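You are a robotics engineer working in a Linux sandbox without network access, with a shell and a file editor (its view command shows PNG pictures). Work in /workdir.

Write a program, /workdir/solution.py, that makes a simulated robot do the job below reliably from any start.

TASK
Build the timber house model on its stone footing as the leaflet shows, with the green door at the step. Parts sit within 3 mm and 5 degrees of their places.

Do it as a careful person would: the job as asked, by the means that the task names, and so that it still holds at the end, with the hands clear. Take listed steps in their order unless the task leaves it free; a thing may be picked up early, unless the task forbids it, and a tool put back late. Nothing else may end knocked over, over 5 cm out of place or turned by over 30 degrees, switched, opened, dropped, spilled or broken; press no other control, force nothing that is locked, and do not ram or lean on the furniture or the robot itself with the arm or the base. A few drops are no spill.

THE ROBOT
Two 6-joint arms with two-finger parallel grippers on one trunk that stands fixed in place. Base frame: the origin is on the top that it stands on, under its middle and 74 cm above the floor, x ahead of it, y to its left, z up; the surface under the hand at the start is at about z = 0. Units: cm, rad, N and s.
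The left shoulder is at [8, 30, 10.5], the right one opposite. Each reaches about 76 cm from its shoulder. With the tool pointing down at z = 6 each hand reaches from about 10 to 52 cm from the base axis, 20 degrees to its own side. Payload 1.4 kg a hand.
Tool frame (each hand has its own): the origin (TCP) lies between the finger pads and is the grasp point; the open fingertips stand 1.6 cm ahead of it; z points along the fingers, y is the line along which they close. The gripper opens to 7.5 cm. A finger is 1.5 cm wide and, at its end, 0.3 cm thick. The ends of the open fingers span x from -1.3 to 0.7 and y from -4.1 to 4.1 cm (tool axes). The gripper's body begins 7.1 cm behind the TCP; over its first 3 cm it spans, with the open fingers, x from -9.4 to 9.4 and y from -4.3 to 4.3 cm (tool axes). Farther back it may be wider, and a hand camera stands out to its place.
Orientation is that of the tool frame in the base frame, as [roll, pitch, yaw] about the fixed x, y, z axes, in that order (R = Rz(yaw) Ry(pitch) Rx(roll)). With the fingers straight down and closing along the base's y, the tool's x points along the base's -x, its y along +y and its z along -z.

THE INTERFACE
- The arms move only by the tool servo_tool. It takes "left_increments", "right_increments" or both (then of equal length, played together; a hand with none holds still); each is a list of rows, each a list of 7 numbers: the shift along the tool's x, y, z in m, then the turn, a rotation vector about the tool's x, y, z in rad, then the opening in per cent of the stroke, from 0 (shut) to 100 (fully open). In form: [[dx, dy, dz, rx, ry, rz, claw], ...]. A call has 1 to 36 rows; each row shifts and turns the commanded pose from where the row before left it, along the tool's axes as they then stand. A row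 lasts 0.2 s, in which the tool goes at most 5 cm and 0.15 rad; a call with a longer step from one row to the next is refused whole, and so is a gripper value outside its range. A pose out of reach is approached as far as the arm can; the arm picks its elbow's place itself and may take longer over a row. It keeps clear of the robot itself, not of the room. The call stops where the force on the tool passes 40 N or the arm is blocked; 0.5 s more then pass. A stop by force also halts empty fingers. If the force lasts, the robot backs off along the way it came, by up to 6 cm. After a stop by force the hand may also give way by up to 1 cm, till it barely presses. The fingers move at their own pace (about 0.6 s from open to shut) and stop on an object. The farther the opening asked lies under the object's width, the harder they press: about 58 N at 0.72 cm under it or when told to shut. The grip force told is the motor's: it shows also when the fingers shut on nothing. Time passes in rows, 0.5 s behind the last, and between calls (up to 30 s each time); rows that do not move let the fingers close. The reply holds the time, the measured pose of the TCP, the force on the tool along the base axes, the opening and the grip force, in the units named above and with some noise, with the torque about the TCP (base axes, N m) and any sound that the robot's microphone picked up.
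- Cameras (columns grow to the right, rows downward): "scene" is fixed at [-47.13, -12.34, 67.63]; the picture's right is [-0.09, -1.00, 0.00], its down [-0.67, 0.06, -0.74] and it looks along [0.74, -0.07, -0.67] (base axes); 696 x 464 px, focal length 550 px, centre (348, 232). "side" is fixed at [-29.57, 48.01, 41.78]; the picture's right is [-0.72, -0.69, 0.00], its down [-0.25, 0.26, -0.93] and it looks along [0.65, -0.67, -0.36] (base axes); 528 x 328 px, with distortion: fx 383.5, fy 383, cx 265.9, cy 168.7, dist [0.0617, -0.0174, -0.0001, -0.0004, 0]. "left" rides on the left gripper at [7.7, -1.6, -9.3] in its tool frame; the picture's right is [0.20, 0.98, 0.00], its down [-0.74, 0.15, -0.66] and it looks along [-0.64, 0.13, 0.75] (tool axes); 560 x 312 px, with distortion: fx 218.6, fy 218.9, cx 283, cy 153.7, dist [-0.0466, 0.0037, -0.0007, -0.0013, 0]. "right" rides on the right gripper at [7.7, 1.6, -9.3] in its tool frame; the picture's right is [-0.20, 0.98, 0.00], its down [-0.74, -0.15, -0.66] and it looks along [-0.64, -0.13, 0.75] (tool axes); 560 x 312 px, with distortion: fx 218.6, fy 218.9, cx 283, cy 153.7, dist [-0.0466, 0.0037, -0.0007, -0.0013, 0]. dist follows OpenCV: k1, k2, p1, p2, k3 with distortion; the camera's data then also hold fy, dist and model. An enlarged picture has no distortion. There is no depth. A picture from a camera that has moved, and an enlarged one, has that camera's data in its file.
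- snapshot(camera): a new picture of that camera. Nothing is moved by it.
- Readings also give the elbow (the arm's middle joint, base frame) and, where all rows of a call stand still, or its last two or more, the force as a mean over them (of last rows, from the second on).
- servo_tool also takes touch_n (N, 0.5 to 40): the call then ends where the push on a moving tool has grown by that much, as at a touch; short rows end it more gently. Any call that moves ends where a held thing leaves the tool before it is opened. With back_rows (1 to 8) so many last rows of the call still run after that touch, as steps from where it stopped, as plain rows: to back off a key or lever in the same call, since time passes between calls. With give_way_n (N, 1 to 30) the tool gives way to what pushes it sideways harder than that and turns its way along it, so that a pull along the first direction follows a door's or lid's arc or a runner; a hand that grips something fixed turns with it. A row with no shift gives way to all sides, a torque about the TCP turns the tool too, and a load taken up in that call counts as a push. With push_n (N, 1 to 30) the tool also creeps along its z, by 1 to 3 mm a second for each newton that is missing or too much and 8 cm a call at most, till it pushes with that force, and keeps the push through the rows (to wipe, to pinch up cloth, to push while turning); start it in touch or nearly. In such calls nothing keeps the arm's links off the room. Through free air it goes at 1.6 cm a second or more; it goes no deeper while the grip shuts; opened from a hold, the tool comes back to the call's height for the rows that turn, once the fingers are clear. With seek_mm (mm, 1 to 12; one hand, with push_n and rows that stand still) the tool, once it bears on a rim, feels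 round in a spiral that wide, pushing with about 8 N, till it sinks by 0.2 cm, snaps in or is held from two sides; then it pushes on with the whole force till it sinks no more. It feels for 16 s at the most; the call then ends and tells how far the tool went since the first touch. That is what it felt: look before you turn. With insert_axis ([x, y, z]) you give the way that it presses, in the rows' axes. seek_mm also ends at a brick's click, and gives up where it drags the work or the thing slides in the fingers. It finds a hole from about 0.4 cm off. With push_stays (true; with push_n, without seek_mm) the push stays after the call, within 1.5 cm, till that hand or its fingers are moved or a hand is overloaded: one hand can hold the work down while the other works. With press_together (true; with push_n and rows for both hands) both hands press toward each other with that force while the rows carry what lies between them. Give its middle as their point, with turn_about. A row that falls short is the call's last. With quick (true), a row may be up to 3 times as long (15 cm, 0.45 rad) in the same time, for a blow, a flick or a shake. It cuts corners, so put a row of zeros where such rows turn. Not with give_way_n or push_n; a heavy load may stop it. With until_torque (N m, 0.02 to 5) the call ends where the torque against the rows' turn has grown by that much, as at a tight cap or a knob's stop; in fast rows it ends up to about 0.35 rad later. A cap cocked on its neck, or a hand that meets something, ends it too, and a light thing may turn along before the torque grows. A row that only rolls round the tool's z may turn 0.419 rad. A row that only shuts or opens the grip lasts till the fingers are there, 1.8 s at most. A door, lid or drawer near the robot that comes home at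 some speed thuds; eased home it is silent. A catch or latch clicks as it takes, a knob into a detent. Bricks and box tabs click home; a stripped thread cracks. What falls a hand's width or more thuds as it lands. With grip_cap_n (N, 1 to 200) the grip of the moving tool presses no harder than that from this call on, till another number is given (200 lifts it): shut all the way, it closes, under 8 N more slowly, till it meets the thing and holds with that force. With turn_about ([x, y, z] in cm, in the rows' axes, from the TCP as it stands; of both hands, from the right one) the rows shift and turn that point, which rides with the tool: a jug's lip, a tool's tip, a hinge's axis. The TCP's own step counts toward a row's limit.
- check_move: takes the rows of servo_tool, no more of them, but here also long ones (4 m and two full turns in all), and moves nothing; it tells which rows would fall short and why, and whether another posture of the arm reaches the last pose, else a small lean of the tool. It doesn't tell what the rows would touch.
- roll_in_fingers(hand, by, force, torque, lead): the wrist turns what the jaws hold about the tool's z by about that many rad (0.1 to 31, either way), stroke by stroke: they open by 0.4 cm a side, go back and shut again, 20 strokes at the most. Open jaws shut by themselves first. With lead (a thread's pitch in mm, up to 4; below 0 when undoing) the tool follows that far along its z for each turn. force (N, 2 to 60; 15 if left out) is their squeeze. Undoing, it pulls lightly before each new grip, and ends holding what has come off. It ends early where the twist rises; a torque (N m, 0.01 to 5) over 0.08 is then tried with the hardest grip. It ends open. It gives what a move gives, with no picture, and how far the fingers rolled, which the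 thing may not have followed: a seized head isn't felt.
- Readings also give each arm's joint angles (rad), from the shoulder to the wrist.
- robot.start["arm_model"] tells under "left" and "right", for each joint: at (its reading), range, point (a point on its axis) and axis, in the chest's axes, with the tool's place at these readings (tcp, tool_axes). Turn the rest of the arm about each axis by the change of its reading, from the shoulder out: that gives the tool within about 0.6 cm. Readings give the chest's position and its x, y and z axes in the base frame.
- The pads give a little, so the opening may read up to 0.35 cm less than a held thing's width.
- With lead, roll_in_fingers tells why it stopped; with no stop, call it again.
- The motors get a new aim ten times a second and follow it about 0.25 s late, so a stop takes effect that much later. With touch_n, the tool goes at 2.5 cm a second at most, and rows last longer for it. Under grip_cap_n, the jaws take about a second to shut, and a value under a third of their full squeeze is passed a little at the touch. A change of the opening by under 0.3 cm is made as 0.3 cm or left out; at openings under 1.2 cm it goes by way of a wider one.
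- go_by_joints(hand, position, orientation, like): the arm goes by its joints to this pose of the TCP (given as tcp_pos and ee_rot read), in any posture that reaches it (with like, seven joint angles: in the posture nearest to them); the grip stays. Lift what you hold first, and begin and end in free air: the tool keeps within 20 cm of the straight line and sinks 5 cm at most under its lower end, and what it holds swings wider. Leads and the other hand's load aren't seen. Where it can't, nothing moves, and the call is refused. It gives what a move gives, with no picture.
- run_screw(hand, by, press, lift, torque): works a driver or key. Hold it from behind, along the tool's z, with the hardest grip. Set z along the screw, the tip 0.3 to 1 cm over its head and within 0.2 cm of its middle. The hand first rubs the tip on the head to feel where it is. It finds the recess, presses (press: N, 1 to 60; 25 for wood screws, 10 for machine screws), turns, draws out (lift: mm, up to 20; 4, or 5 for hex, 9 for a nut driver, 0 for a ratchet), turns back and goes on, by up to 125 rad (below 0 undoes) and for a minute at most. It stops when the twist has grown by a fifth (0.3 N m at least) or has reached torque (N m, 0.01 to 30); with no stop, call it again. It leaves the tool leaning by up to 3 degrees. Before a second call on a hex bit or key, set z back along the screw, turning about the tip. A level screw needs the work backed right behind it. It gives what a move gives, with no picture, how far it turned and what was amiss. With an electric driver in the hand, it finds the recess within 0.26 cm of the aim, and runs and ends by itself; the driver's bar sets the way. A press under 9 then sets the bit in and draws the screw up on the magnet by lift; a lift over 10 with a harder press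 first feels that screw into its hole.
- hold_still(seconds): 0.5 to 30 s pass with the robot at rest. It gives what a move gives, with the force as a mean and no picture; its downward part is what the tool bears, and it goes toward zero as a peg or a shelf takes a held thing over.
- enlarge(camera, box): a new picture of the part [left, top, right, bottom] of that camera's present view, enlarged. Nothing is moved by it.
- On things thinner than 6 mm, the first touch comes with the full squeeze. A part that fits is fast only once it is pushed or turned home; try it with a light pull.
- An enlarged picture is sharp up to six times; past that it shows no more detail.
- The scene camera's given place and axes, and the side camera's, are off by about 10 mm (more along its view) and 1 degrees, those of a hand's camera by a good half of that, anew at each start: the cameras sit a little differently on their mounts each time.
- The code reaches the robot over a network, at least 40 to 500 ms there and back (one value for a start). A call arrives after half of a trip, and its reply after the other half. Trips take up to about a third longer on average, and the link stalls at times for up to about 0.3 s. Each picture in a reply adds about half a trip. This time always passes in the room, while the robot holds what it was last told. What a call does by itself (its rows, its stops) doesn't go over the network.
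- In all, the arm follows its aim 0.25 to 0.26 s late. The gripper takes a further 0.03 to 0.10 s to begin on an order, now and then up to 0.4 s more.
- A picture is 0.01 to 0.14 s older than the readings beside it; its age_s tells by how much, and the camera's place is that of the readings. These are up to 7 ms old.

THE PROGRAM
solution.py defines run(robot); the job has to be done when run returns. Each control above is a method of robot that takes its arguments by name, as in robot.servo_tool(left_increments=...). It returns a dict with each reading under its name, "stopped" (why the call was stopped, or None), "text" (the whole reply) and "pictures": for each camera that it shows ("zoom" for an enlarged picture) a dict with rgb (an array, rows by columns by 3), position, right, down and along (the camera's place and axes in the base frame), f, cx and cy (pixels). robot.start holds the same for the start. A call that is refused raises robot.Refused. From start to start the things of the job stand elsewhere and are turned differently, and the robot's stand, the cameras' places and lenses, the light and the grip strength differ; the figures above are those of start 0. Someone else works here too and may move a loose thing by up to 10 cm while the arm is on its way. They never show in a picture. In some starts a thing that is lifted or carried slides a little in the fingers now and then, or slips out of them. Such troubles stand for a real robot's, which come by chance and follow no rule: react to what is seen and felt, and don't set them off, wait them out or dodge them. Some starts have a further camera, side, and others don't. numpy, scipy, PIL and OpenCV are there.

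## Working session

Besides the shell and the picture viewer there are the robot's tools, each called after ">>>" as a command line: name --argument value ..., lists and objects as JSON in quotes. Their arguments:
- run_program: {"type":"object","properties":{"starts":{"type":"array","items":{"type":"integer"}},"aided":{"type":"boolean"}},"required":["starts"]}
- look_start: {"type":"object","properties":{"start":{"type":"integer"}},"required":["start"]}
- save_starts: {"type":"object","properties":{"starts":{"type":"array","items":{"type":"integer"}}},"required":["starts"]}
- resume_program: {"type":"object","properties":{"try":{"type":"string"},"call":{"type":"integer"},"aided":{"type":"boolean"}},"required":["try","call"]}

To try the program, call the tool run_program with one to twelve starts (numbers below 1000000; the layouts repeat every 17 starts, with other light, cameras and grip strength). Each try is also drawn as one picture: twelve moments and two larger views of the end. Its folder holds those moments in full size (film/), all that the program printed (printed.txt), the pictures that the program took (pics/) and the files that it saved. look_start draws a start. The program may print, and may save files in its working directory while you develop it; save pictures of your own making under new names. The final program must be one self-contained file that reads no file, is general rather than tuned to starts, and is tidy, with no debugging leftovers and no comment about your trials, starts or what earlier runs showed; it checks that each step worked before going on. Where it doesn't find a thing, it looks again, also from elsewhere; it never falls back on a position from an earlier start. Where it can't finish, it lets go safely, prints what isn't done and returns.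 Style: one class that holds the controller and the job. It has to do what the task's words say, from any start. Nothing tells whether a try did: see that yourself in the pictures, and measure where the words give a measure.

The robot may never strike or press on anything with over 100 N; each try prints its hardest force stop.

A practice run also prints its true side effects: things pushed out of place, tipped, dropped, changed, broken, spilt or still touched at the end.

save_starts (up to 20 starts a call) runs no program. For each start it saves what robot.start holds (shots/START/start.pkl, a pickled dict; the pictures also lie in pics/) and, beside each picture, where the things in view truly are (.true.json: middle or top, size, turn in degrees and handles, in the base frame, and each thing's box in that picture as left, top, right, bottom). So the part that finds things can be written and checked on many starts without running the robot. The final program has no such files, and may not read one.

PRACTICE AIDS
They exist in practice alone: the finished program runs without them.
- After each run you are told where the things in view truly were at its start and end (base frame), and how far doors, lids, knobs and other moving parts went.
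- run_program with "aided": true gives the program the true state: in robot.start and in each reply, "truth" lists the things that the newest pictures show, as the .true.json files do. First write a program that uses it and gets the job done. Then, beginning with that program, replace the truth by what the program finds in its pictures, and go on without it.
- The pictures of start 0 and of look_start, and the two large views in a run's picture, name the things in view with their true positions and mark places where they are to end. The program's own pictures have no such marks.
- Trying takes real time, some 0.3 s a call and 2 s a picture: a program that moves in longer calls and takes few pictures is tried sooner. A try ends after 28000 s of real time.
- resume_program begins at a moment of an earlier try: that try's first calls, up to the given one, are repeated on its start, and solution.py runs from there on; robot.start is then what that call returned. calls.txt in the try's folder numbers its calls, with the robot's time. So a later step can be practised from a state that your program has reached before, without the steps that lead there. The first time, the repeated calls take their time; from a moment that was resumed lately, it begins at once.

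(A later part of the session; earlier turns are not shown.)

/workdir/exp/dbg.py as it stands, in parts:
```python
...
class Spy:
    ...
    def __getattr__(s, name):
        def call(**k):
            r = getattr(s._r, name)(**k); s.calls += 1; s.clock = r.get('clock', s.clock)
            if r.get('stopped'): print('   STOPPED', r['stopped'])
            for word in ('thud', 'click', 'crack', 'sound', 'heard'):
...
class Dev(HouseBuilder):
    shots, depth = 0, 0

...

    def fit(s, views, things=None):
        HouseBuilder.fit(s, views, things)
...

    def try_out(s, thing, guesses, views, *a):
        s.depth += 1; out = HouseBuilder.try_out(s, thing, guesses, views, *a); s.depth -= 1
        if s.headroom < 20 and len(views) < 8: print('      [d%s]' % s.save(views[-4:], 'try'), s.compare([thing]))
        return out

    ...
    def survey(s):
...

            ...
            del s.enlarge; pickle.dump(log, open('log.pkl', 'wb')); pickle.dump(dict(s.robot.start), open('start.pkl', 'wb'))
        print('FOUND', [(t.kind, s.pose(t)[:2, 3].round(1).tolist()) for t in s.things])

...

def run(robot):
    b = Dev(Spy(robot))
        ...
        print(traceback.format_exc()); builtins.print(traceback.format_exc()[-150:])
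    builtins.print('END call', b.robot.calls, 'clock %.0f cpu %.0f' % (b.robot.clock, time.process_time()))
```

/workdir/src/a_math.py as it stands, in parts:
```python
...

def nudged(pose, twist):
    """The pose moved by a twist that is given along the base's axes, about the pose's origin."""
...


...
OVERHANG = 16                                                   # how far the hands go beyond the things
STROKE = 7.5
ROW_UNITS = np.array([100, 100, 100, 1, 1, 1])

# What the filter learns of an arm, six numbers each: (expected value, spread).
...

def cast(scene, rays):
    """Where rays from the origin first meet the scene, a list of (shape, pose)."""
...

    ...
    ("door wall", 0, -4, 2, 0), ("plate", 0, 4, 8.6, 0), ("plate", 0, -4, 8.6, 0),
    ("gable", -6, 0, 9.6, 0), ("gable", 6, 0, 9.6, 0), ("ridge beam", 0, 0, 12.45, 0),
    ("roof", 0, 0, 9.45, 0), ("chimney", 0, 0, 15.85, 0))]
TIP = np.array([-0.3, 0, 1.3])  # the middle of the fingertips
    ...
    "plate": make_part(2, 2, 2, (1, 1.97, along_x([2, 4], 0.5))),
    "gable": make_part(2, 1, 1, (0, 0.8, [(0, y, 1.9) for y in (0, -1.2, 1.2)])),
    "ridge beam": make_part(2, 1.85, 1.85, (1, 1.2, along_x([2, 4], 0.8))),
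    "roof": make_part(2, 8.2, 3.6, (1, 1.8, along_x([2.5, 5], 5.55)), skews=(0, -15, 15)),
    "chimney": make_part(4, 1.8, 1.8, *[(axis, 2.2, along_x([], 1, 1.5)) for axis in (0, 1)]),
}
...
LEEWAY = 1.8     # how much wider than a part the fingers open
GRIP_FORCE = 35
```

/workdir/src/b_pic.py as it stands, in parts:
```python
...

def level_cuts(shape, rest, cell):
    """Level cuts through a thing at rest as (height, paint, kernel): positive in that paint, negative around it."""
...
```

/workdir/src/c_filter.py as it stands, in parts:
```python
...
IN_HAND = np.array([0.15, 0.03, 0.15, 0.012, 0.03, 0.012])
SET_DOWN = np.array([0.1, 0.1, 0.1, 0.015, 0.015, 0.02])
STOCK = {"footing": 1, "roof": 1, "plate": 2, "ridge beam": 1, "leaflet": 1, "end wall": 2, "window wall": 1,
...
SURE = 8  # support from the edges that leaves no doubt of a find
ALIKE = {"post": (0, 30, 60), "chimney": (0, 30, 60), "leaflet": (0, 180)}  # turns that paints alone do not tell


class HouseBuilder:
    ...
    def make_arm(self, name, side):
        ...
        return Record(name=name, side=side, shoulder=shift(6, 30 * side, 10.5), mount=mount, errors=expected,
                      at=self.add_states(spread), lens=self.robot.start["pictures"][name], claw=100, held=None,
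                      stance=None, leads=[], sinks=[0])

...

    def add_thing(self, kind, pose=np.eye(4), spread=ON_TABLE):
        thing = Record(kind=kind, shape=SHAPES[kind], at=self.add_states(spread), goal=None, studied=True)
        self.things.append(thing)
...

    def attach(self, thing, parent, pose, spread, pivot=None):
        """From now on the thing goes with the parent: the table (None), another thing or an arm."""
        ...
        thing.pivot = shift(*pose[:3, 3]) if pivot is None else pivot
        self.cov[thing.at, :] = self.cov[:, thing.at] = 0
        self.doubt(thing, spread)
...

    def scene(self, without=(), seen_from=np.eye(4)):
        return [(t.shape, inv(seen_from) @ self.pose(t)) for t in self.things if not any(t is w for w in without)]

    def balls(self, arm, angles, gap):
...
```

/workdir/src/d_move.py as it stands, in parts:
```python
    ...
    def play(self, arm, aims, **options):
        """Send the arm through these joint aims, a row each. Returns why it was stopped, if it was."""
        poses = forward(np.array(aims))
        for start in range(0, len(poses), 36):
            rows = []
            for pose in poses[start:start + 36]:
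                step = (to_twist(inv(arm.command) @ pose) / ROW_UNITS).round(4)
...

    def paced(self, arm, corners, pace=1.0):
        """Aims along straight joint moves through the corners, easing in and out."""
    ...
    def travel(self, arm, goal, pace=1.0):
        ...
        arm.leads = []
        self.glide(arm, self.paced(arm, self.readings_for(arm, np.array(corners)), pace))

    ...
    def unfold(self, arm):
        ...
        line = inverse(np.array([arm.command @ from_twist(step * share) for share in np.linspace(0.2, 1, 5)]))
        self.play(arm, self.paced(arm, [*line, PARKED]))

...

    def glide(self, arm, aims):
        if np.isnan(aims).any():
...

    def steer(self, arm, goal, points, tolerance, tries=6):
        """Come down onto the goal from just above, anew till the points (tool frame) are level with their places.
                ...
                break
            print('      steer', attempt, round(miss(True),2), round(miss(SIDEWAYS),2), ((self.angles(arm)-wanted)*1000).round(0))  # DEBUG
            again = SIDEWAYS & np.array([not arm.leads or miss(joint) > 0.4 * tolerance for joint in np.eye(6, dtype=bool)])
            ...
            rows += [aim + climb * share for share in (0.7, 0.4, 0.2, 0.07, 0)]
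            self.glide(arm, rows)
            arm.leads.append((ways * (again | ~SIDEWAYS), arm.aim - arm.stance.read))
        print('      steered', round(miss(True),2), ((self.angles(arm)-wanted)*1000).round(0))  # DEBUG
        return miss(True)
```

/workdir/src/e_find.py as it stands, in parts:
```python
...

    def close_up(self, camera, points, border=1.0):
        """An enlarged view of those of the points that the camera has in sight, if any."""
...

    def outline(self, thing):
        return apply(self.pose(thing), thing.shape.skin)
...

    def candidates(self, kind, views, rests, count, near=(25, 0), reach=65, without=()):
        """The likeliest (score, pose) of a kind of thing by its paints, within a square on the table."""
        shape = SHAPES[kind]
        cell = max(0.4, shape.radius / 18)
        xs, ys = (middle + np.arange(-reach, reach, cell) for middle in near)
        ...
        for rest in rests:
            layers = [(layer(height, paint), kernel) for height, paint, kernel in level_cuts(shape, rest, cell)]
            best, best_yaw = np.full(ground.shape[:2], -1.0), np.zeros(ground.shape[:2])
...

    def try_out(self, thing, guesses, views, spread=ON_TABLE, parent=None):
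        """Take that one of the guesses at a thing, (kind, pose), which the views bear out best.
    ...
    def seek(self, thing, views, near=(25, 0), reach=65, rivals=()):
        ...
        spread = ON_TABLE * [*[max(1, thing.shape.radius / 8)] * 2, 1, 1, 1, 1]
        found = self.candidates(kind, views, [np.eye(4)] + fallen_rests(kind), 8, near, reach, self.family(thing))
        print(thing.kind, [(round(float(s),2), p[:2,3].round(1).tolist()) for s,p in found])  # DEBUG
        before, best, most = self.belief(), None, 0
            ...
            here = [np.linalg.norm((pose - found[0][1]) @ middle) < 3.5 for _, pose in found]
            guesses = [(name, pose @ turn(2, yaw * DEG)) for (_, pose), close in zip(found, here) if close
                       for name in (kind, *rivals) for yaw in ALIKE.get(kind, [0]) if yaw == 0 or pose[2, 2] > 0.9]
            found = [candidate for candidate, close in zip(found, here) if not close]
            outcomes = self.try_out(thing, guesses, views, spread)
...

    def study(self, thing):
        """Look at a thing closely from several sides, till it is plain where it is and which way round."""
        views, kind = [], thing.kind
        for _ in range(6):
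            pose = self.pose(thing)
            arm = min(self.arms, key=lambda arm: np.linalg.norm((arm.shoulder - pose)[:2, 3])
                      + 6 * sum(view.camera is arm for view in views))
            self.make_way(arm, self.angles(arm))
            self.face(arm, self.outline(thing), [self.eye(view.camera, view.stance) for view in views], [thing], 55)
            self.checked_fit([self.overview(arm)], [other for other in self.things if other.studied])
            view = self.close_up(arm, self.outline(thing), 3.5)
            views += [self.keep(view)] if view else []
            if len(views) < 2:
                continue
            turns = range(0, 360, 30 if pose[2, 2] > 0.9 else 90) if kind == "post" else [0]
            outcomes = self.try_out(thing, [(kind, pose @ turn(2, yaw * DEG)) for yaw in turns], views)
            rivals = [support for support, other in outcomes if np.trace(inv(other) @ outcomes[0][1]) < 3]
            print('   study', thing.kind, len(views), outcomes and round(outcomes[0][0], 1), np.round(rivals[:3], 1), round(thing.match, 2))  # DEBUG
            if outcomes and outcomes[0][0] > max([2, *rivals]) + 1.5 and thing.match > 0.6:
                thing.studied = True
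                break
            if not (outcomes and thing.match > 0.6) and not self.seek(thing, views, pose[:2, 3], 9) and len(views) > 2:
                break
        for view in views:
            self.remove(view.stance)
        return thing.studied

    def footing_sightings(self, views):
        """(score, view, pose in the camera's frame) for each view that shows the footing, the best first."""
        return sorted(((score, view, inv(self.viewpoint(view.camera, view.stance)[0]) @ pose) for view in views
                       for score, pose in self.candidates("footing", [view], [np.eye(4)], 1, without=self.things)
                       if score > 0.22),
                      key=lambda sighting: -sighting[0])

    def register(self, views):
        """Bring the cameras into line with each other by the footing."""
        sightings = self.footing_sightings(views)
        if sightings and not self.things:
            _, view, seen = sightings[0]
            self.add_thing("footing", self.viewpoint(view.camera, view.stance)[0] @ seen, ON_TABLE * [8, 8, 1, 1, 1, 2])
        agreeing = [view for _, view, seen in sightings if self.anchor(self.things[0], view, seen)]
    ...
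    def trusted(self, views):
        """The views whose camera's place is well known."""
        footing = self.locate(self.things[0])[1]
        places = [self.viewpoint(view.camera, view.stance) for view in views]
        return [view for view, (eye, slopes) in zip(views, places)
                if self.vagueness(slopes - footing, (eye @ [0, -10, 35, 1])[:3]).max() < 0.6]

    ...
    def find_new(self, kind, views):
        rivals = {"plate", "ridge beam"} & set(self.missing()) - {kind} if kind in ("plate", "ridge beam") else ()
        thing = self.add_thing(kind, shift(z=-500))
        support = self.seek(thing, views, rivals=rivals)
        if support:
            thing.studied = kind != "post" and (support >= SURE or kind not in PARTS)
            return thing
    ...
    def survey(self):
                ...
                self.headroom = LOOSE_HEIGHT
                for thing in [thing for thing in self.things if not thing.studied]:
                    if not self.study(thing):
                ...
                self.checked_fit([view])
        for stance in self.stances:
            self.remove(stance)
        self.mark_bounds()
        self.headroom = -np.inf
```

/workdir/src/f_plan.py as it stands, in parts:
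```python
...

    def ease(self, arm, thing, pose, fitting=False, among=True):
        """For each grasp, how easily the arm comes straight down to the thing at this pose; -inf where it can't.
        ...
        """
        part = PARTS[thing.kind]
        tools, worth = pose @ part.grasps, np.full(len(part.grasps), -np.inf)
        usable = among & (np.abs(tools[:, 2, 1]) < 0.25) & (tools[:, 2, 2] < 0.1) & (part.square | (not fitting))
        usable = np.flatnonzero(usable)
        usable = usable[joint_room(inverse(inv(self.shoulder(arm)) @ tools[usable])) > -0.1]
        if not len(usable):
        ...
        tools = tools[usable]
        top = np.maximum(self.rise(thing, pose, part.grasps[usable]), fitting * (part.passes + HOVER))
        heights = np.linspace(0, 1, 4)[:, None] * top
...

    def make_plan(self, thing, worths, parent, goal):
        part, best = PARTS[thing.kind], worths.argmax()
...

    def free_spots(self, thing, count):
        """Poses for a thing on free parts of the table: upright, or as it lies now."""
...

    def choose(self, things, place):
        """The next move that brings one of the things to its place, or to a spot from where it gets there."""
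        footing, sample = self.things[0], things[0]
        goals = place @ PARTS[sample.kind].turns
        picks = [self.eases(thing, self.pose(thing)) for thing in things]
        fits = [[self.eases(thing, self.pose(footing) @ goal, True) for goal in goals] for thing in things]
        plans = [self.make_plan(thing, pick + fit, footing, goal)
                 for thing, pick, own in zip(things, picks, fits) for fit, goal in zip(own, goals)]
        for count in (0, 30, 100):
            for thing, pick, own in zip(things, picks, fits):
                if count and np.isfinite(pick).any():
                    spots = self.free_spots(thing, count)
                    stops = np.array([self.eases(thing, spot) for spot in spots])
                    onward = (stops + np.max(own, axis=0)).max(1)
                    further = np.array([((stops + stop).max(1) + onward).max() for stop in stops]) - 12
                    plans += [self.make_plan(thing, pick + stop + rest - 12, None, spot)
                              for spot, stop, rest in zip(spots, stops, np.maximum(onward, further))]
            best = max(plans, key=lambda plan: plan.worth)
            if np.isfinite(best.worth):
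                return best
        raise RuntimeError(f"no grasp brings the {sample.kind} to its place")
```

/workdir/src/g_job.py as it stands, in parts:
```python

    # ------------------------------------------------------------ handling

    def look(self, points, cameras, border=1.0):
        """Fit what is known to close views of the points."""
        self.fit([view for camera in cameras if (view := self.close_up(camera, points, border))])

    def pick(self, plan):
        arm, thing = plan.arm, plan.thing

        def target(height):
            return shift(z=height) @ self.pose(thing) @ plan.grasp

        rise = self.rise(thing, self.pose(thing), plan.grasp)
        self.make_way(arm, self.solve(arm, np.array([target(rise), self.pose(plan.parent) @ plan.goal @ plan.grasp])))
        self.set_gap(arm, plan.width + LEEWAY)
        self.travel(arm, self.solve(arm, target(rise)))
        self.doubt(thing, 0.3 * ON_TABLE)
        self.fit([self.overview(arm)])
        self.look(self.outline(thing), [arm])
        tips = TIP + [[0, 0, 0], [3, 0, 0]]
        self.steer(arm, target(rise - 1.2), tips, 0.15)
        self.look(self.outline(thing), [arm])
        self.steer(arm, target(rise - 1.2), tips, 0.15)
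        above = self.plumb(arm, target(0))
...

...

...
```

View /workdir/v/a.jpg

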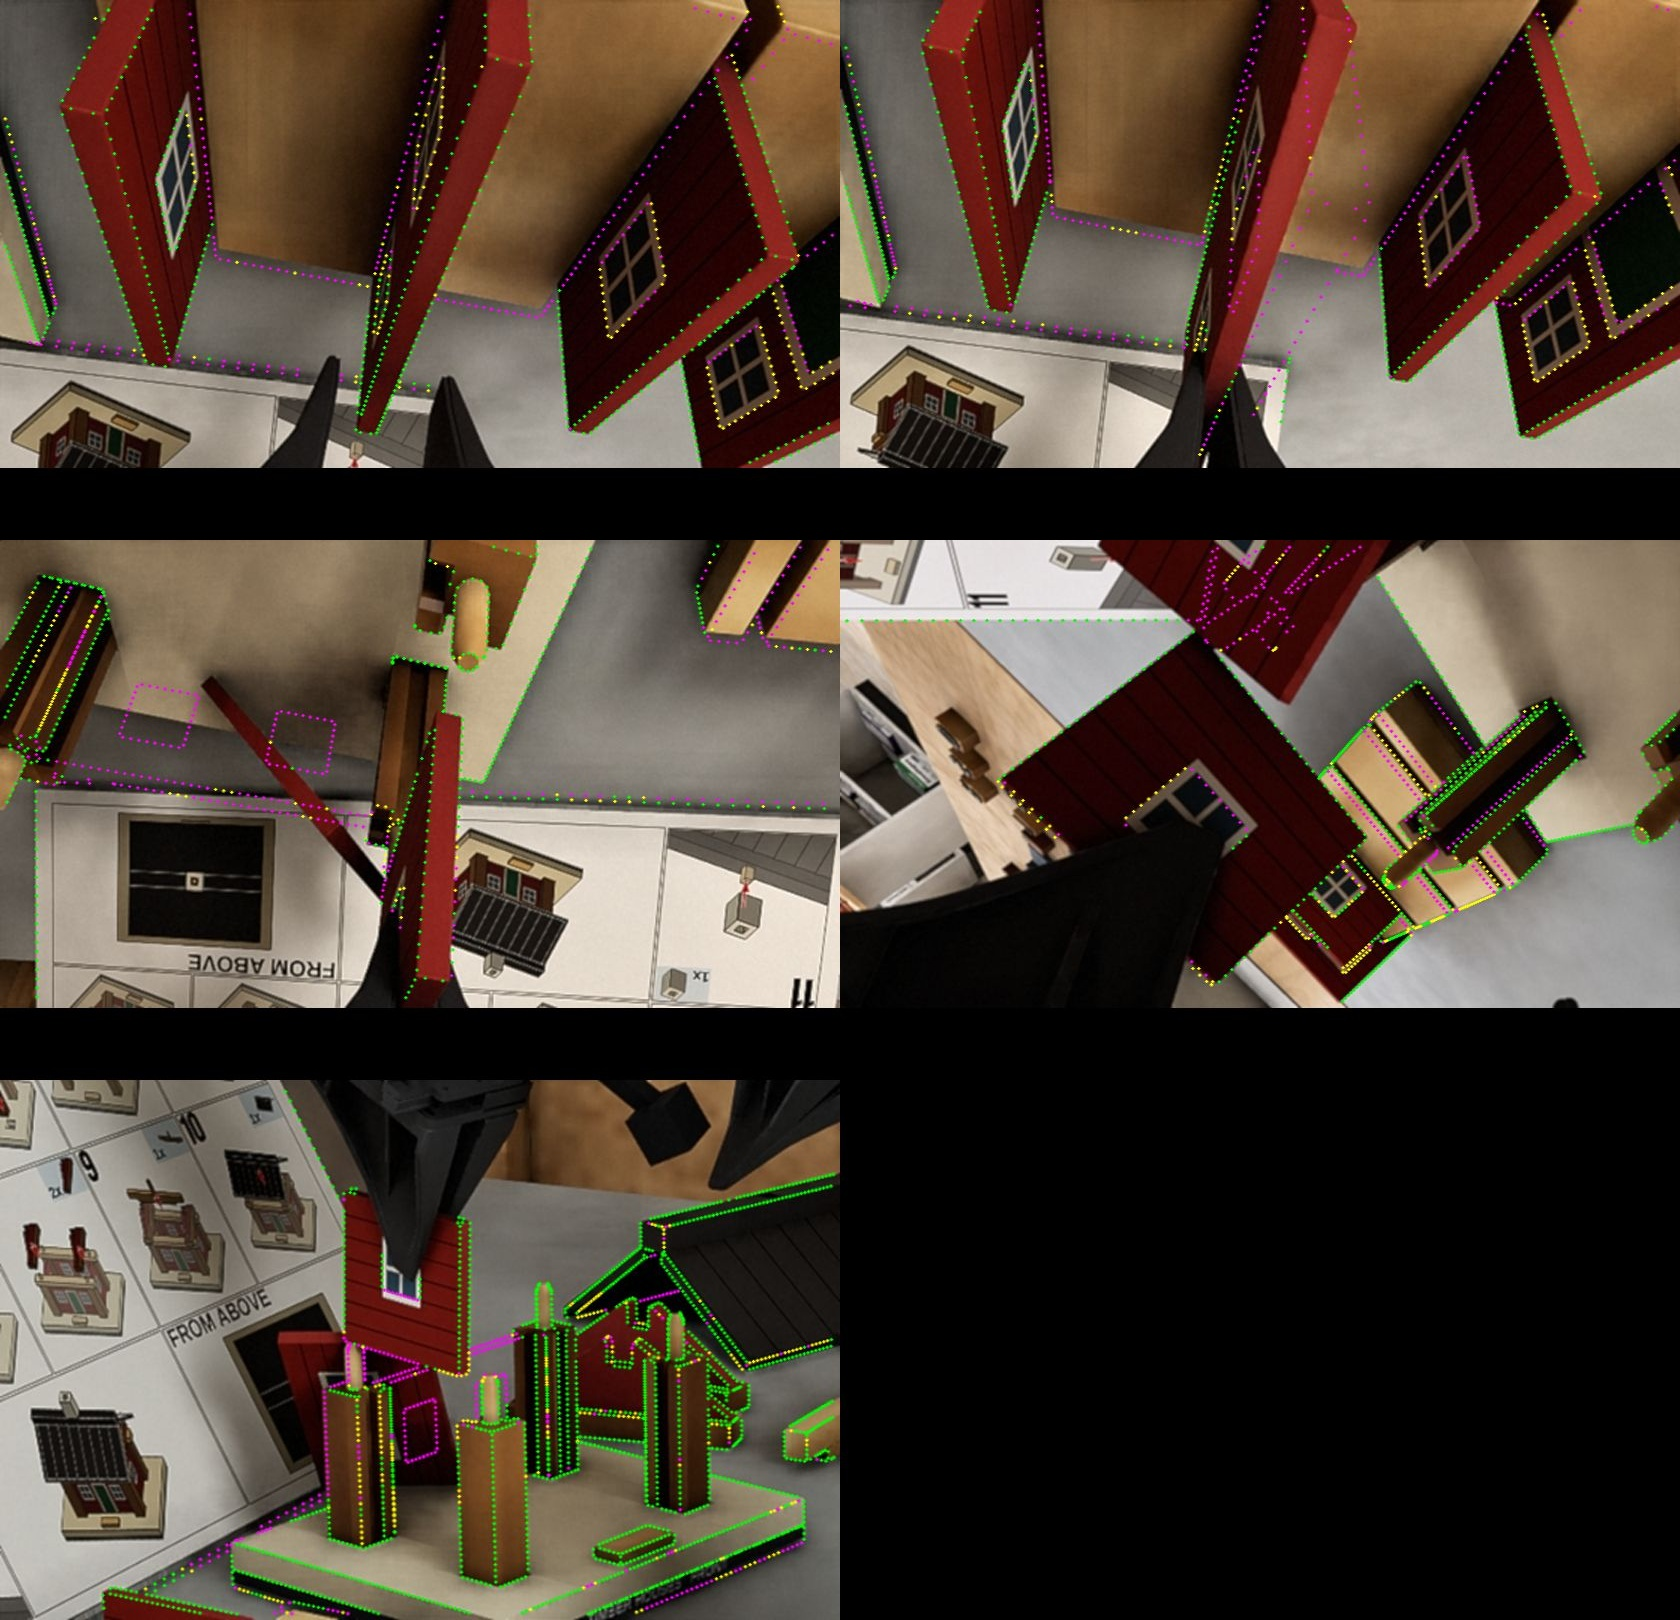

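```bash
cd /workdir && cp -r src /tmp/src_v1 && python3 - <<'E'
def edit(p, *pairs):
    s=open(p).read()
    for a,b in pairs:
        if isinstance(a,tuple):
            i=s.index(a[0]); j=s.index(a[1],i) if a[1] else len(s); s=s[:i]+b+s[j:]
        else:
            assert s.count(a)==1,(p,a,s.count(a)); s=s.replace(a,b)
    open(p,'w').write(s)
open('/workdir/ed.py','w').write('''def edit(p, *pairs):
    s=open(p).read()
    for a,b in pairs:
        if isinstance(a,tuple):
            i=s.index(a[0]); j=s.index(a[1],i) if a[1] else len(s); s=s[:i]+b+s[j:]
        else:
            assert s.count(a)==1,(p,a,s.count(a)); s=s.replace(a,b)
    open(p,'w').write(s)
''')
edit('src/a_math.py',
 ('("ridge beam", 0, 0, 12.45, 0),\n    ("roof", 0, 0, 9.45, 0), ("chimney", 0, 0, 15.85, 0))]','("ridge beam", 0, 0, 12.4, 0),\n    ("roof", 0, 0, 9.8, 0), ("chimney", 0, 0, 16.2, 0))]'),
 ('[(0, y, 1.9) for y in','[(0, y, 2.35) for y in'),
 ('make_part(2, 1.85, 1.85,','make_part(2, 1.9, 1.9,'),
 ('make_part(2, 8.2, 3.6,','make_part(2, 7.85, 3.25,'),
 ('make_part(4, 1.8, 1.8,','make_part(4, 1.4, 1.4,'),
 ('GRIP_FORCE = 35','GRIP_FORCE = 35\nTOUCH_FORCE = 14  # ends a move down'),
 ('''def nudged(''','''def angle_of(pose):
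    return np.arccos(np.clip((np.trace(pose, axis1=-2, axis2=-1) - 2) / 2, -1, 1))


def nudged('''),
)
edit('src/b_pic.py',
 (('def level_cuts(',None),'''def level_cuts(scene, cell):
    """Level cuts through things as (height, paint, kernel): positive in that paint, negative around it."""
    solids = [(apply(pose, corners), paint) for shape, pose in scene for corners, paint in shape.solids]
    radius = max(np.linalg.norm(corners[:, :2], axis=1).max() for corners, _ in solids)
    size = 2 * int((radius + 2) / cell) + 1
    y, x = (np.mgrid[:3 * size, :3 * size].reshape(2, -1) - 1.5 * size + 0.5) * cell / 3
    top = cast([(shape, shift(z=-900) @ pose) for shape, pose in scene], np.c_[x, y, np.full(len(x), -900)] / 900)
    cuts, contrast = [], 0.75 if radius > 20 else 1
    for paint in set(top.paint) - {-1, GREY}:
        heights = np.hstack([corners[:, 2] for corners, own in solids if own == paint])
        for height in np.linspace(heights.max() - 0.3, heights.min() + 0.3, min(1 + int(np.ptp(heights) / 2.2), 4)):
            area = ((top.paint == paint) & (top.depth < 900 - height)).reshape(size, 3, size, 3).mean((1, 3))
            if area.any():
                around = maximum_filter(area > 0, 2 * int(1.5 / cell) + 3) & ~maximum_filter(area > 0.4, 3)
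                weight = min(np.sqrt(area.sum()) * cell, 6)
                cuts.append((height, paint, weight * (area / area.sum() - contrast * around / around.sum())))
    total = sum(kernel.clip(0).sum() for _, _, kernel in cuts)
    return [(height, paint, (kernel / total).astype(np.float32)) for height, paint, kernel in cuts]
'''))
edit('src/c_filter.py',
 ('''SET_DOWN = np.array([0.1, 0.1, 0.1, 0.015, 0.015, 0.02])''','''SLID = np.array([0.35, 0.04, 0.35, 0.015, 0.09, 0.015])
SET_DOWN = np.array([0.1, 0.1, 0.1, 0.015, 0.015, 0.02])
NOWHERE = shift(z=-500)'''),
 ('''        thing = Record(kind=kind, shape=SHAPES[kind], at=self.add_states(spread), goal=None, studied=True)''',
  '''        thing = Record(kind=kind, shape=SHAPES[kind], at=self.add_states(spread), sure=True, step=None, spot=None)'''),
 ('def add_thing(self, kind, pose=np.eye(4), spread=ON_TABLE):','def add_thing(self, kind, pose=NOWHERE, spread=ON_TABLE):'),
 (('    def attach(','        self.cov[thing.at, :] ='),'''    def attach(self, thing, parent, pose, spread):
        """From now on the thing goes with the parent: the table (None), another thing or an arm."""
        thing.parent, thing.local, thing.spread = parent, pose, spread
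        thing.pivot = shift(*TIP) if hasattr(parent, "shoulder") else shift(*pose[:3, 3])
'''),
 ("claw=100, held=None,\n                      stance=None,","claw=100, held=None,\n                      grasp=None, stance=None,"),
 ('''    def scene(self, without=(), seen_from=np.eye(4)):
        return [(t.shape, inv(seen_from) @ self.pose(t)) for t in self.things if not any(t is w for w in without)]
''','''    def all_but(self, things):
        return [thing for thing in self.things if not any(thing is other for other in things)]

    def scene(self, without=(), seen_from=np.eye(4)):
        return [(thing.shape, inv(seen_from) @ self.pose(thing)) for thing in self.all_but(without)]
'''),
)
edit('src/d_move.py',
 (('            rows = []\n','    def paced('),'''            rows, command = [], arm.command
            for pose in poses[start:start + 36]:
                step = (to_twist(inv(command) @ pose) / ROW_UNITS).round(4)
                command = command @ from_twist(step * ROW_UNITS)
                rows.append([*step.tolist(), float(arm.claw)])
            reply = self.robot.servo_tool(**{arm.name + "_increments": rows}, **options)
            arm.command, arm.aim = command, inverse(command)
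            self.take_readings(reply, fresh=arm if reply["stopped"] else False)
            if reply["stopped"]:
                raise RuntimeError(f"the {arm.name} arm was stopped: {reply['stopped']}")
            if arm.held and arm.stance.gap < EMPTY:
                raise RuntimeError(f"the {arm.held.kind} has slipped out")

'''),
 ('''        """Send the arm through these joint aims, a row each. Returns why it was stopped, if it was."""
''','''        """Send the arm through these joint aims, a row each."""
        if np.isnan(aims).any():
            raise RuntimeError(f"the {arm.name} arm does not reach")
'''),
 (('    def glide(','    def steer('),'''    def plumb(self, arm, goal):
        """Move the tool straight up or down to the goal."""
        height = self.pose(arm)[2, 3] - goal[2, 3]
        shares = np.linspace(0, 1, 4 + int(abs(height) / 0.7))
        way = shift(z=height * (1 - shares) ** 1.3) @ goal
        ways = np.sign(np.gradient(self.solve(arm, way), axis=0))
        aims = np.where(SIDEWAYS, arm.aim, self.aims_for(arm, way, ways))[1:]
        self.play(arm, aims, **({"touch_n": TOUCH_FORCE} if height > 0 else {}))

    def withdraw(self, arm, least=0):
        """Raise the hand straight up by so much at least, and on till it is clear of things."""
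        poses = shift(z=least + np.arange(16)) @ self.pose(arm)
        angles = self.solve(arm, poses)
        angles = angles[np.minimum.accumulate(joint_room(self.readings_for(arm, angles))) > -0.05]
        best = 0
        if len(angles):
            room = np.minimum(self.room_to_move(arm, angles), 1.5)
            best = np.argmax(room - 0.02 * np.arange(len(room)) - 9 * (np.minimum.accumulate(room) < room[0] - 0.5))
        if least + best:
            self.plumb(arm, poses[best])

'''),
 ("        self.glide(arm, self.paced(","        self.play(arm, self.paced("),
 ("            self.glide(arm, rows)","            self.play(arm, rows)"),
 ("        print('      steer', attempt,","        #print('      steer', attempt,"),
 ("        return miss(True)\n",""),
)
edit('src/a_math.py',("STROKE = 7.5\n","STROKE = 7.5\nEMPTY = 0.25                                                    # fingers this close hold nothing\n"))
edit('src/e_find.py',
 ('''    def candidates(self, kind, views, rests, count, near=(25, 0), reach=65, without=()):
        """The likeliest (score, pose) of a kind of thing by its paints, within a square on the table."""
        shape = SHAPES[kind]
''','''    def candidates(self, group, views, rests, count, near=(25, 0), reach=65, without=()):
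        """The likeliest (score, pose) of a group of (shape, pose) by its paints, within a square on the table."""
        shape = group[0][0]
'''),
 ("            layers = [(layer(height, paint), kernel) for height, paint, kernel in level_cuts(shape, rest, cell)]",
  "            cuts = level_cuts([(member, rest @ pose) for member, pose in group], cell)\n            layers = [(layer(height, paint), kernel) for height, paint, kernel in cuts]"),
 ('''        found = self.candidates(kind, views, [np.eye(4)] + fallen_rests(kind), 8, near, reach, self.family(thing))
''','''        group = [(member.shape, inv(self.pose(thing)) @ self.pose(member)) for member in self.family(thing)]
        found = self.candidates(group, views, [np.eye(4)] + fallen_rests(kind), 8, near, reach, self.family(thing))
'''),
 ('''            guesses = [(name, pose @ turn(2, yaw * DEG)) for (_, pose), close in zip(found, here) if close
                       for name in (kind, *rivals) for yaw in ALIKE.get(kind, [0]) if yaw == 0 or pose[2, 2] > 0.9]
''','''            guesses = [(name, turned) for (_, pose), close in zip(found, here) if close
                       for name in (kind, *rivals) for turned in lookalikes(kind, pose)]
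'''),
 ('''                       for score, pose in self.candidates("footing", [view], [np.eye(4)], 1, without=self.things)''',
  '''                       for score, pose in self.candidates(group, [view], [np.eye(4)], 1, without=self.things)'''),
 ('''        return sorted(((score, view,''','''        group = [(SHAPES["footing"], np.eye(4))]
        return sorted(((score, view,'''),
 (('    def study(','    def footing_sightings('),'''    def study(self, thing):
        """Look at a thing closely from several sides, till it is plain where it is and which way round."""
        views, kind, thing.sure = [], thing.kind, False
        for _ in range(6):
            pose = self.pose(thing)
            arm = min(self.arms, key=lambda arm: np.linalg.norm((arm.shoulder - pose)[:2, 3]) + 99 * bool(arm.held)
                      + 6 * sum(view.camera is arm for view in views))
            self.make_way(arm, self.angles(arm))
            self.face(arm, self.outline(thing), [self.eye(view.camera, view.stance) for view in views], [thing], 55)
            self.checked_fit([self.overview(arm)], [other for other in self.things if other.sure])
            views += [self.keep(view) for view in self.close_ups(self.outline(thing), [arm], 3.5)]
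            if len(views) < 2:
                continue
            turns = range(0, 360, 30 if pose[2, 2] > 0.9 else 90) if kind == "post" and not thing.parent else [0]
            guesses = [(kind, thing.local @ turn(2, yaw * DEG)) for yaw in turns]
            outcomes = self.try_out(thing, guesses, views, thing.spread, thing.parent)
            rivals = [support for support, other in outcomes if angle_of(inv(other) @ outcomes[0][1]) > 1]
            print('   study', thing.kind, len(views), outcomes and round(outcomes[0][0], 1), np.round(rivals[:3], 1), round(thing.match, 2))  # DEBUG
            if outcomes and thing.match > 0.55:
                thing.sure = outcomes[0][0] > max([2, *rivals]) + 1.5
            elif not self.seek(thing, views, pose[:2, 3], 9) and len(views) > 2:
                break
            if thing.sure:
                break
        self.discard(views)
        return thing.sure

    def find_again(self, thing):
        """Search ever wider round the place where a thing was last known to be."""
        last, views = self.pose(thing), [self.overview(camera) for camera in self.fixed]
        former = (thing.parent, thing.local, thing.spread)
        for reach in (12, 16, 28, 60):
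            self.attach(thing, None, NOWHERE, ON_TABLE)
            ground = np.array([(x, y, 1) for x in np.linspace(-1, 1, 9) for y in np.linspace(-1, 1, 9)])
            ground = ground * [reach, reach, 1] + [*last[:2, 3], 0]
            for arm in self.arms:
                if not arm.held:
                    self.make_way(arm, self.angles(arm))
                    for view in self.scan(arm, views, ground, 2 + reach // 25):
                        self.checked_fit([view])
            if self.seek(thing, self.trusted(views), last[:2, 3], reach + thing.shape.radius) and self.study(thing):
                break
        else:
            self.attach(thing, *former)
        self.discard(views)
        return thing.sure

    def review(self):
        """Make sure of the things that have not shown as expected."""
        for thing in self.things:
            if thing.sure or hasattr(thing.parent, "shoulder"):
                continue
            print('REVIEW', thing.kind, self.pose(thing)[:3, 3].round(1))  # DEBUG
            self.headroom = max([LOOSE_HEIGHT] + [self.outline(t)[:, 2].max() for t in self.family(thing) if t.step is None])
            for arm in self.arms:
                self.withdraw(arm)
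            found = (thing.spread is not FALLING and self.study(thing)) or self.find_again(thing)
            self.headroom = -np.inf
            print('   ->', found, self.pose(thing)[:3, 3].round(1), self.pose(thing)[2, :3].round(2))  # DEBUG
            if not found and thing.spread is FALLING:
                raise RuntimeError(f"the {thing.kind} is not found")
            thing.sure = True
            self.mark_bounds()

'''),
 ('''        footing = self.locate(self.things[0])[1]
''','''        known = self.locate(next(thing for thing in self.things if thing.sure))[1]
'''),
 ("self.vagueness(slopes - footing,","self.vagueness(slopes - known,"),
 ("        thing = self.add_thing(kind, shift(z=-500))\n","        thing = self.add_thing(kind)\n"),
 ("            thing.studied = kind","            thing.sure = kind"),
 ("if not thing.studied]:","if not thing.sure]:"),
 ('''        for stance in self.stances:
            self.remove(stance)
''','''        self.discard(views)
'''),
 (('    def close_up(','    def outline('),'''    def close_ups(self, points, cameras, border=1.0):
        """Enlarged views of the points, from those of the cameras that have some of them in sight."""
        views = []
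        for camera in cameras:
            view = self.make_view(camera, camera.lens)
            seen = apply(inv(self.viewpoint(camera)[0]), points)
            seen = seen[in_sight(view, seen, 8)]
            if len(seen) < 3:
                continue
            size, bulge = np.array(view.rgb.shape[1::-1]), camera.lens.get("dist", [0])[0]
            pixels = project(view, seen) - view.centre
            pixels = view.centre + pixels * (1 + bulge * (pixels ** 2).sum(1, keepdims=True) / view.focal ** 2)
            share = ((np.ptp(pixels, axis=0) + 2 * border * view.focal / seen[:, 2].mean()) / size).max()
            half = size / 2 * np.clip(share, 1 / 5.5, 1)
            middle = np.clip((pixels.min(0) + pixels.max(0)) / 2, half, size - half)
            views.append(self.enlarge(camera, (*(middle - half), *(middle + half))))
        return views

'''),
)
edit('src/c_filter.py',
 ("NOWHERE =","FALLING = np.array([5, 5, 2, 1, 1, 1])\nNOWHERE ="),
 ('ALIKE = {"post": (0, 30, 60), "chimney": (0, 30, 60), "leaflet": (0, 180)}  # turns that paints alone do not tell\n',''),
 ('''    def attach(self''','''    def discard(self, views):
        for view in views:
            if view.stance:
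                self.remove(view.stance)

    def attach(self'''))
edit('src/a_math.py',('''def cast(scene, rays):''','''def lookalikes(kind, pose):
    """The pose, and others that the paints alone do not tell from it."""
    yaws = {"post": (0, 30, 60), "chimney": (0, 30, 60), "leaflet": (0, 180)}.get(kind, [0])
    if pose[2, 2] < 0.9:
        yaws = (0, 90, 180, 270) if kind == "end wall" else (0, 180)
    middle = shift(*apply(pose, SHAPES[kind].middle[None])[0])
    return [middle @ turn(2, yaw * DEG) @ inv(middle) @ pose for yaw in yaws]


def cast(scene, rays):'''))
edit('src/f_plan.py',
 ('''    def ease(self, arm, thing, pose, fitting=False, among=True):''','''    def grasps(self, thing):
        """The ways to hold a thing; where it is held, that one as it truly is."""
        part = PARTS[thing.kind]
        poses, square = part.grasps.copy(), part.square.copy()
        for arm in self.arms:
            if arm.held is thing:
                poses[arm.grasp], square[arm.grasp] = inv(thing.local), True
        return poses, square

    def ease(self, arm, thing, pose, fitting=False):'''),
 ('''        part = PARTS[thing.kind]
        tools, worth = pose @ part.grasps, np.full(len(part.grasps), -np.inf)
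        usable = among & (np.abs(tools[:, 2, 1]) < 0.25) & (tools[:, 2, 2] < 0.1) & (part.square | (not fitting))
        usable = np.flatnonzero(usable)
''','''        part, (grasps, square) = PARTS[thing.kind], self.grasps(thing)
        tools, worth = pose @ grasps, np.full(len(grasps), -np.inf)
        usable = np.flatnonzero((np.abs(tools[:, 2, 1]) < 0.25) & (tools[:, 2, 2] < 0.1) & (square | (not fitting)))
'''),
 ("self.rise(thing, pose, part.grasps[usable])","self.rise(thing, pose, grasps[usable])"),
 (('    def make_plan(','    def free_spots('),'''    def picks(self, thing):
        """The same for taking the thing from where it is; in a hand, it has its grasp."""
        if not any(arm.held is thing for arm in self.arms):
            return self.eases(thing, self.pose(thing))
        indices = np.arange(len(PARTS[thing.kind].grasps))
        return np.concatenate([np.where((indices == arm.grasp) & (arm.held is thing), 0, -np.inf) for arm in self.arms])

    def make_plan(self, thing, worths, parent, goal):
        part, best = PARTS[thing.kind], worths.argmax()
        arm, index = divmod(best, len(part.grasps))
        return Record(thing=thing, arm=self.arms[arm], index=index, grasp=self.grasps(thing)[0][index],
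                      width=part.widths[index], parent=parent, goal=goal, worth=worths[best])

'''),
 (('    def choose(',None),'''    def choose(self, things, place):
        """The next move that brings one of the things to its place, or to a spot from where it gets there."""
        footing, sample = self.things[0], things[0]
        goals = place @ PARTS[sample.kind].turns
        picks = [self.picks(thing) for thing in things]
        fits = [[self.eases(thing, self.pose(footing) @ goal, True) for goal in goals] for thing in things]
        plans = [self.make_plan(thing, pick + fit, footing, goal)
                 for thing, pick, own in zip(things, picks, fits) for fit, goal in zip(own, goals)]
        for count in (0, 30, 100):
            for thing, pick, own in zip(things, picks, fits):
                if count and np.isfinite(pick).any():
                    spots = [*self.free_spots(thing, count), *thing.spots]
                    stops = np.array([self.eases(thing, spot) for spot in spots])
                    onward = (stops + np.max(own, axis=0)).max(1)
                    further = np.array([((stops + stop).max(1) + onward).max() for stop in stops]) - 12
                    plans += [self.make_plan(thing, pick + stop + rest - 12, None, spot)
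                              for spot, stop, rest in zip(spots, stops, np.maximum(onward, further))]
            best = max(plans, key=lambda plan: plan.worth)
            if np.isfinite(best.worth):
                best.thing.spots = [] if best.parent else [best.goal]
                return best
        raise RuntimeError(f"no grasp brings the {sample.kind} to its place")
'''))
edit('src/c_filter.py',("step=None, spot=None)","step=None, spots=[])"))
open('src/g_job.py','w').write('''
    # ------------------------------------------------------------ handling

    def see(self, views):
        """Fit what is known to the views. Things that do not show as they should are left out, and noted."""
        if not views:
            return
        held = [arm.held for arm in self.arms if arm.held]
        for thing in held:
            self.doubt(thing, 0.3 * IN_HAND)
        before = self.belief()
        self.fit(views)
        astray = [thing for thing in self.all_but(held) if thing.match < 0.32 - 2.5 / max(thing.shown, 1)]
        loose = [thing for thing in held if thing.shown > 5 and thing.match < 0.7]
        if not astray and not loose:
            return
        print('   doubt', [(t.kind, round(float(t.shown)), round(float(t.match), 2)) for t in astray + loose])  # DEBUG
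        supports = [thing.shown * (thing.match - 0.45) for thing in loose]
        self.restore(before)
        self.fit(views, self.all_but(astray + loose))
        for thing, support in zip(loose, supports):
            self.follow(thing, views, support)
        for thing in astray:
            thing.sure = False

    def follow(self, thing, views, support):
        """Fit a held part to the views, as having slid in the fingers where that has clearly more support."""
        arm, before = thing.parent, self.belief()
        down = -unit(self.pose(arm)[2, :3] * [1, 0, 1])
        guesses = [(thing.kind, shift(*TIP) @ turn(1, angle * DEG) @ shift(*(way * down - TIP)) @ thing.local)
                   for way in (-0.8, 0, 0.8, 1.6, 2.4) for angle in (-26, -13, 0, 13, 26)]
        outcomes = self.try_out(thing, guesses, views, SLID, arm)
        print('   follow', round(support, 1), outcomes and (round(outcomes[0][0], 1), to_twist(thing.local @ inv(guesses[7][1])).round(2)))  # DEBUG
        if not outcomes or outcomes[0][0] < support + 1.5 + 0.05 * thing.shown:
            self.restore(before)
            self.fit(views, [thing])

    def pick(self, plan):
        arm, thing = plan.arm, plan.thing

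        def target(height):
            return shift(z=height) @ self.pose(thing) @ plan.grasp

        def check(views):
            self.see(views)
            if not thing.sure:
                raise RuntimeError(f"the {thing.kind} is not where it was")

        rise = self.rise(thing, self.pose(thing), plan.grasp)
        self.make_way(arm, self.solve(arm, np.array([target(rise), self.pose(plan.parent) @ plan.goal @ plan.grasp])))
        self.set_gap(arm, plan.width + LEEWAY)
        self.travel(arm, self.solve(arm, target(rise)))
        self.doubt(thing, 0.3 * thing.spread)
        check([self.overview(camera) for camera in (arm, *self.fixed)])
        for _ in range(2):
            check(self.close_ups(self.outline(thing), [arm]))
            self.steer(arm, target(rise - 1.2), TIP + [[0, 0, 0], [3, 0, 0]], 0.15)
        thing.sure = False
        self.plumb(arm, target(0))
        self.set_gap(arm, 0, grip_cap_n=GRIP_FORCE)
        print('   picked', round((self.pose(arm) - target(0))[2, 3], 2), arm.stance.gap)  # DEBUG
        if abs(arm.stance.gap + 0.05 - plan.width) > 0.25:
            self.set_gap(arm, max(plan.width, arm.stance.gap) + LEEWAY)
            raise RuntimeError(f"the {thing.kind} is not gripped")
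        self.take_hold(plan)
        self.withdraw(arm, rise)
        self.see(self.close_ups(self.outline(thing), [arm, *self.fixed], 2.5))
        self.withdraw(arm)

    def take_hold(self, plan):
        """The pads have squared and centred the part."""
        arm, thing = plan.arm, plan.thing
        local = shift(*-TIP) @ inv(self.pose(arm)) @ self.pose(thing)
        axis = np.abs(plan.grasp[:3, 1]).argmax()
        skew = np.cross(local[:3, axis] * np.sign(local[1, axis]), [0, 1, 0])
        local = from_twist(np.r_[0, 0, 0, skew]) @ local
        local[1, 3] -= (local @ plan.grasp @ [*TIP, 1])[1]
        self.attach(thing, arm, shift(*TIP) @ local, IN_HAND + np.r_[0, 0, 0, 0.5 * np.abs(skew)])
        arm.held, arm.grasp, thing.sure, thing.step = thing, plan.index, True, None

    def misfit(self, plan):
        """How far the corners of the part's foot are aside from their places and above them, and how it is turned."""
        foot, pose, goal = self.foot(plan.thing), self.pose(plan.thing), self.pose(plan.parent) @ plan.goal
        offsets = apply(pose, foot) - apply(goal, foot)
        return Record(aside=np.linalg.norm(offsets[:, :2], axis=1).max(), above=offsets[:, 2].mean(),
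                      turned=angle_of(inv(goal) @ pose))

    def foot(self, thing):
        return block(*0.8 * thing.shape.high[:2], 0, 0)[::2]

    def place(self, plan):
        arm, thing, part = plan.arm, plan.thing, PARTS[plan.thing.kind]
        passes, enters = (part.passes, part.enters) if plan.parent else (1, 0)

        def target(height):
            return shift(z=height) @ self.pose(plan.parent) @ plan.goal @ inv(thing.local)

        def points(height):
            skin = apply(self.pose(plan.parent) @ plan.goal, thing.shape.skin)
            skin = skin[skin[:, 2] < skin[:, 2].min() + 5]
            return np.vstack([skin + [0, 0, height], skin * [1, 1, 0] + [0, 0, skin[:, 2].min() + enters - 1]])

        def check():
            self.see(self.close_ups(points(self.misfit(plan).above), self.cameras.values(), 1.5))
            misfit, slide = self.misfit(plan), shift(*-TIP) @ thing.local @ plan.grasp @ shift(*TIP)
            print('   misfit', np.round([misfit.aside, misfit.above, misfit.turned / DEG], 2), round(thing.shown, 1), round(thing.match, 2), arm.force)  # DEBUG
            if misfit.above > enters - 0.5:
                if not self.things[0].sure:
                    raise RuntimeError("the footing is not where it was")
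                if thing.match < 0.25:
                    raise RuntimeError(f"the {thing.kind} is not seen in the hand")
                if np.linalg.norm(slide[:3, 3]) > 0.7 or angle_of(slide) > 6 * DEG:
                    raise RuntimeError(f"the {thing.kind} has slid in the fingers")
            return misfit

        def line_up(height):
            for attempt in range(5):
                self.steer(arm, target(height), apply(thing.local, self.foot(thing)), 0.08 if plan.parent else 0.2)
                if check().aside < (0.11 + 0.02 * attempt if plan.parent else 0.6):
                    return
            raise RuntimeError(f"the {thing.kind} does not line up")

        def sink(height):
            self.plumb(arm, target(height))
            misfit = check()
            if misfit.above > enters - 0.5 and (misfit.above > height + 0.45 or misfit.turned > 5 * DEG):
                raise RuntimeError(f"the {thing.kind} does not go in")
            return misfit

        self.make_way(arm, self.solve(arm, target(np.array([0, passes + HOVER]))))
        self.travel(arm, self.solve(arm, target(passes + HOVER)))
        arm.sinks = np.arange(0, passes + HOVER + 2, 2.5)
        self.face(self.other(arm), points(enters + 0.4), [self.eye(arm)], [thing], 35)
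        arm.sinks = [0]
        for member in self.family(self.things[0]):
            self.doubt(member, 0.1 * member.spread)
        self.see([self.overview(camera) for camera in self.arms])
        check()
        if passes > enters + 1:
            line_up(passes + 0.5)
        if passes <= enters + 1 or sink(enters + 0.4).aside > 0.13:
            line_up(enters + 0.4)
        for height in (enters - 0.9, enters - 2.2):
            if height > 0.05:
                sink(max(height, 0.25))
        sink(-0.1)
        self.release(plan)

    def release(self, plan):
        arm, thing = plan.arm, plan.thing
        pose = self.pose(thing)
        arm.held, thing.spots = None, []
        if plan.parent:
            self.attach(thing, plan.parent, shift(z=max(self.misfit(plan).above, 0) / 2) @ plan.goal, SET_DOWN)
        else:
            self.attach(thing, None, shift(*(pose - plan.goal)[:2, 3]) @ plan.goal, ON_TABLE)
        self.set_gap(arm, plan.width + LEEWAY)
        self.withdraw(arm, self.rise(thing, pose, inv(pose) @ self.pose(arm)))
        self.see(self.close_ups(self.outline(thing), self.cameras.values()))
        thing.sure = thing.match > 0.45
        print('   released', to_twist(inv(plan.goal) @ thing.local).round(2), round(thing.shown, 1), round(thing.match, 2))  # DEBUG

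    # ------------------------------------------------------------ the job

    def undone(self):
        """The steps whose part does not sit in its place. A part that was seen to sit there gets more leeway."""
        steps = []
        for step, (kind, place) in enumerate(STEPS):
            for thing in self.of_kind(kind):
                off = shift(*-thing.shape.middle) @ inv(self.pose(self.things[0]) @ place @ PARTS[kind].turns)
                off = off @ self.pose(thing) @ shift(*thing.shape.middle)
                error = np.maximum(np.linalg.norm(off[:, :3, 3], axis=1) / 0.25, angle_of(off) / (4.2 * DEG)).min()
                if thing.parent is self.things[0] and error < (2 if thing.step == step else 1):
                    thing.step = step
                    break
                if thing.step == step:
                    thing.step = None
            else:
                steps.append((kind, place))
        return steps

    def advance(self):
        """Make the next move. Returns whether one was left to make."""
        self.review()
        steps = self.undone()
        if not steps:
            return False
        things = [arm.held for arm in self.arms if arm.held]
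        things = things or [thing for thing in self.of_kind(steps[0][0]) if thing.step is None]
        plan = self.choose(things, next(place for kind, place in steps if kind == things[0].kind))
        print('PLAN', len(steps), plan.thing.kind, 'place' if plan.arm.held else 'pick', plan.arm.name, round(plan.worth, 1), self.pose(plan.thing)[:3, 3].round(1), 'direct' if plan.parent else plan.goal[:2, 3].round(0))  # DEBUG
        if plan.arm.held:
            self.place(plan)
        else:
            self.pick(plan)
        return True

    def recover(self):
        """After a trouble: note what has slipped out of the fingers, and get the hands clear."""
        self.take_readings(self.robot.hold_still(seconds=1))
        self.headroom = -np.inf
        for stance in self.stances:
            self.remove(stance)
        for arm in self.arms:
            arm.sinks = [0]
            if arm.held and arm.stance.gap < EMPTY:
                thing, arm.held = arm.held, None
                self.attach(thing, None, self.pose(thing), FALLING)
                thing.sure = False
        for arm in self.arms:
            self.withdraw(arm)

    def build(self):
        self.survey()
        troubles = 0
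        for _ in range(100):
            try:
                if troubles:
                    self.recover()
                if not self.advance():
                    break
                troubles = 0
            except (RuntimeError, self.robot.Refused) as trouble:
                print('TROUBLE', trouble)  # DEBUG
                troubles += 1
                if troubles > 4:
                    raise
        for arm in self.arms:
            self.make_way(arm, self.angles(arm))
''')
edit('exp/dbg.py',
 (("    def fit(s, views","    def try_out("),'''    def see(s, views):
        HouseBuilder.see(s, views)
        if views: n = s.save(views, 'fit'); print('      [d%s c%d]' % (n, s.robot.calls), s.compare())

'''),
 ("if s.headroom < 20 and len(views) < 8: print(","if s.headroom < 20 and len(views) < 8 and (not s.surveying or out): print("),
 ("    shots, depth = 0, 0","    shots, depth, surveying = 0, 0, True"),
 ("        print('FOUND',","        s.surveying = False\n        print('FOUND',"),
 (("    def install(s","def run("),'''    def advance(s):
        print('=== call', s.robot.calls, 'clock %.0f cpu %.0f' % (s.robot.clock, time.process_time()))
        if s.robot.calls > 1500: raise ValueError('too long')
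        return HouseBuilder.advance(s)

    def recover(s):
        s.troubles = getattr(s, 'troubles', 0) + 1
        if s.troubles > 10: raise ValueError('too many troubles')
        return HouseBuilder.recover(s)


'''),
 ("            if r.get('stopped'): print('   STOPPED', r['stopped'])","            if r.get('stopped'): print('   STOPPED', r['stopped'], '|', r['text'][:600].replace('\\n', ' ; '))"),
 ("builtins.print('END call', b.robot.calls,","builtins.print('END troubles', getattr(b, 'troubles', 0), 'call', b.robot.calls,"),
)
E
./mk; grep -n "studied\|\.goal is\|close_up(" src/*.py; cat > lg <<'E'
#!/bin/bash
# lg RUN : compact log after the survey
sed -n '/FOUND/,$p' /workdir/runs/$1/log.txt | grep -v -E "steered" | awk '/^ +\[d/{d=$0; sub(/^ +/,"",d); next} {print $0, d; d=""}' | cut -c1-${2:-200}
E
chmod +x lg
```

```text
(no output)
```

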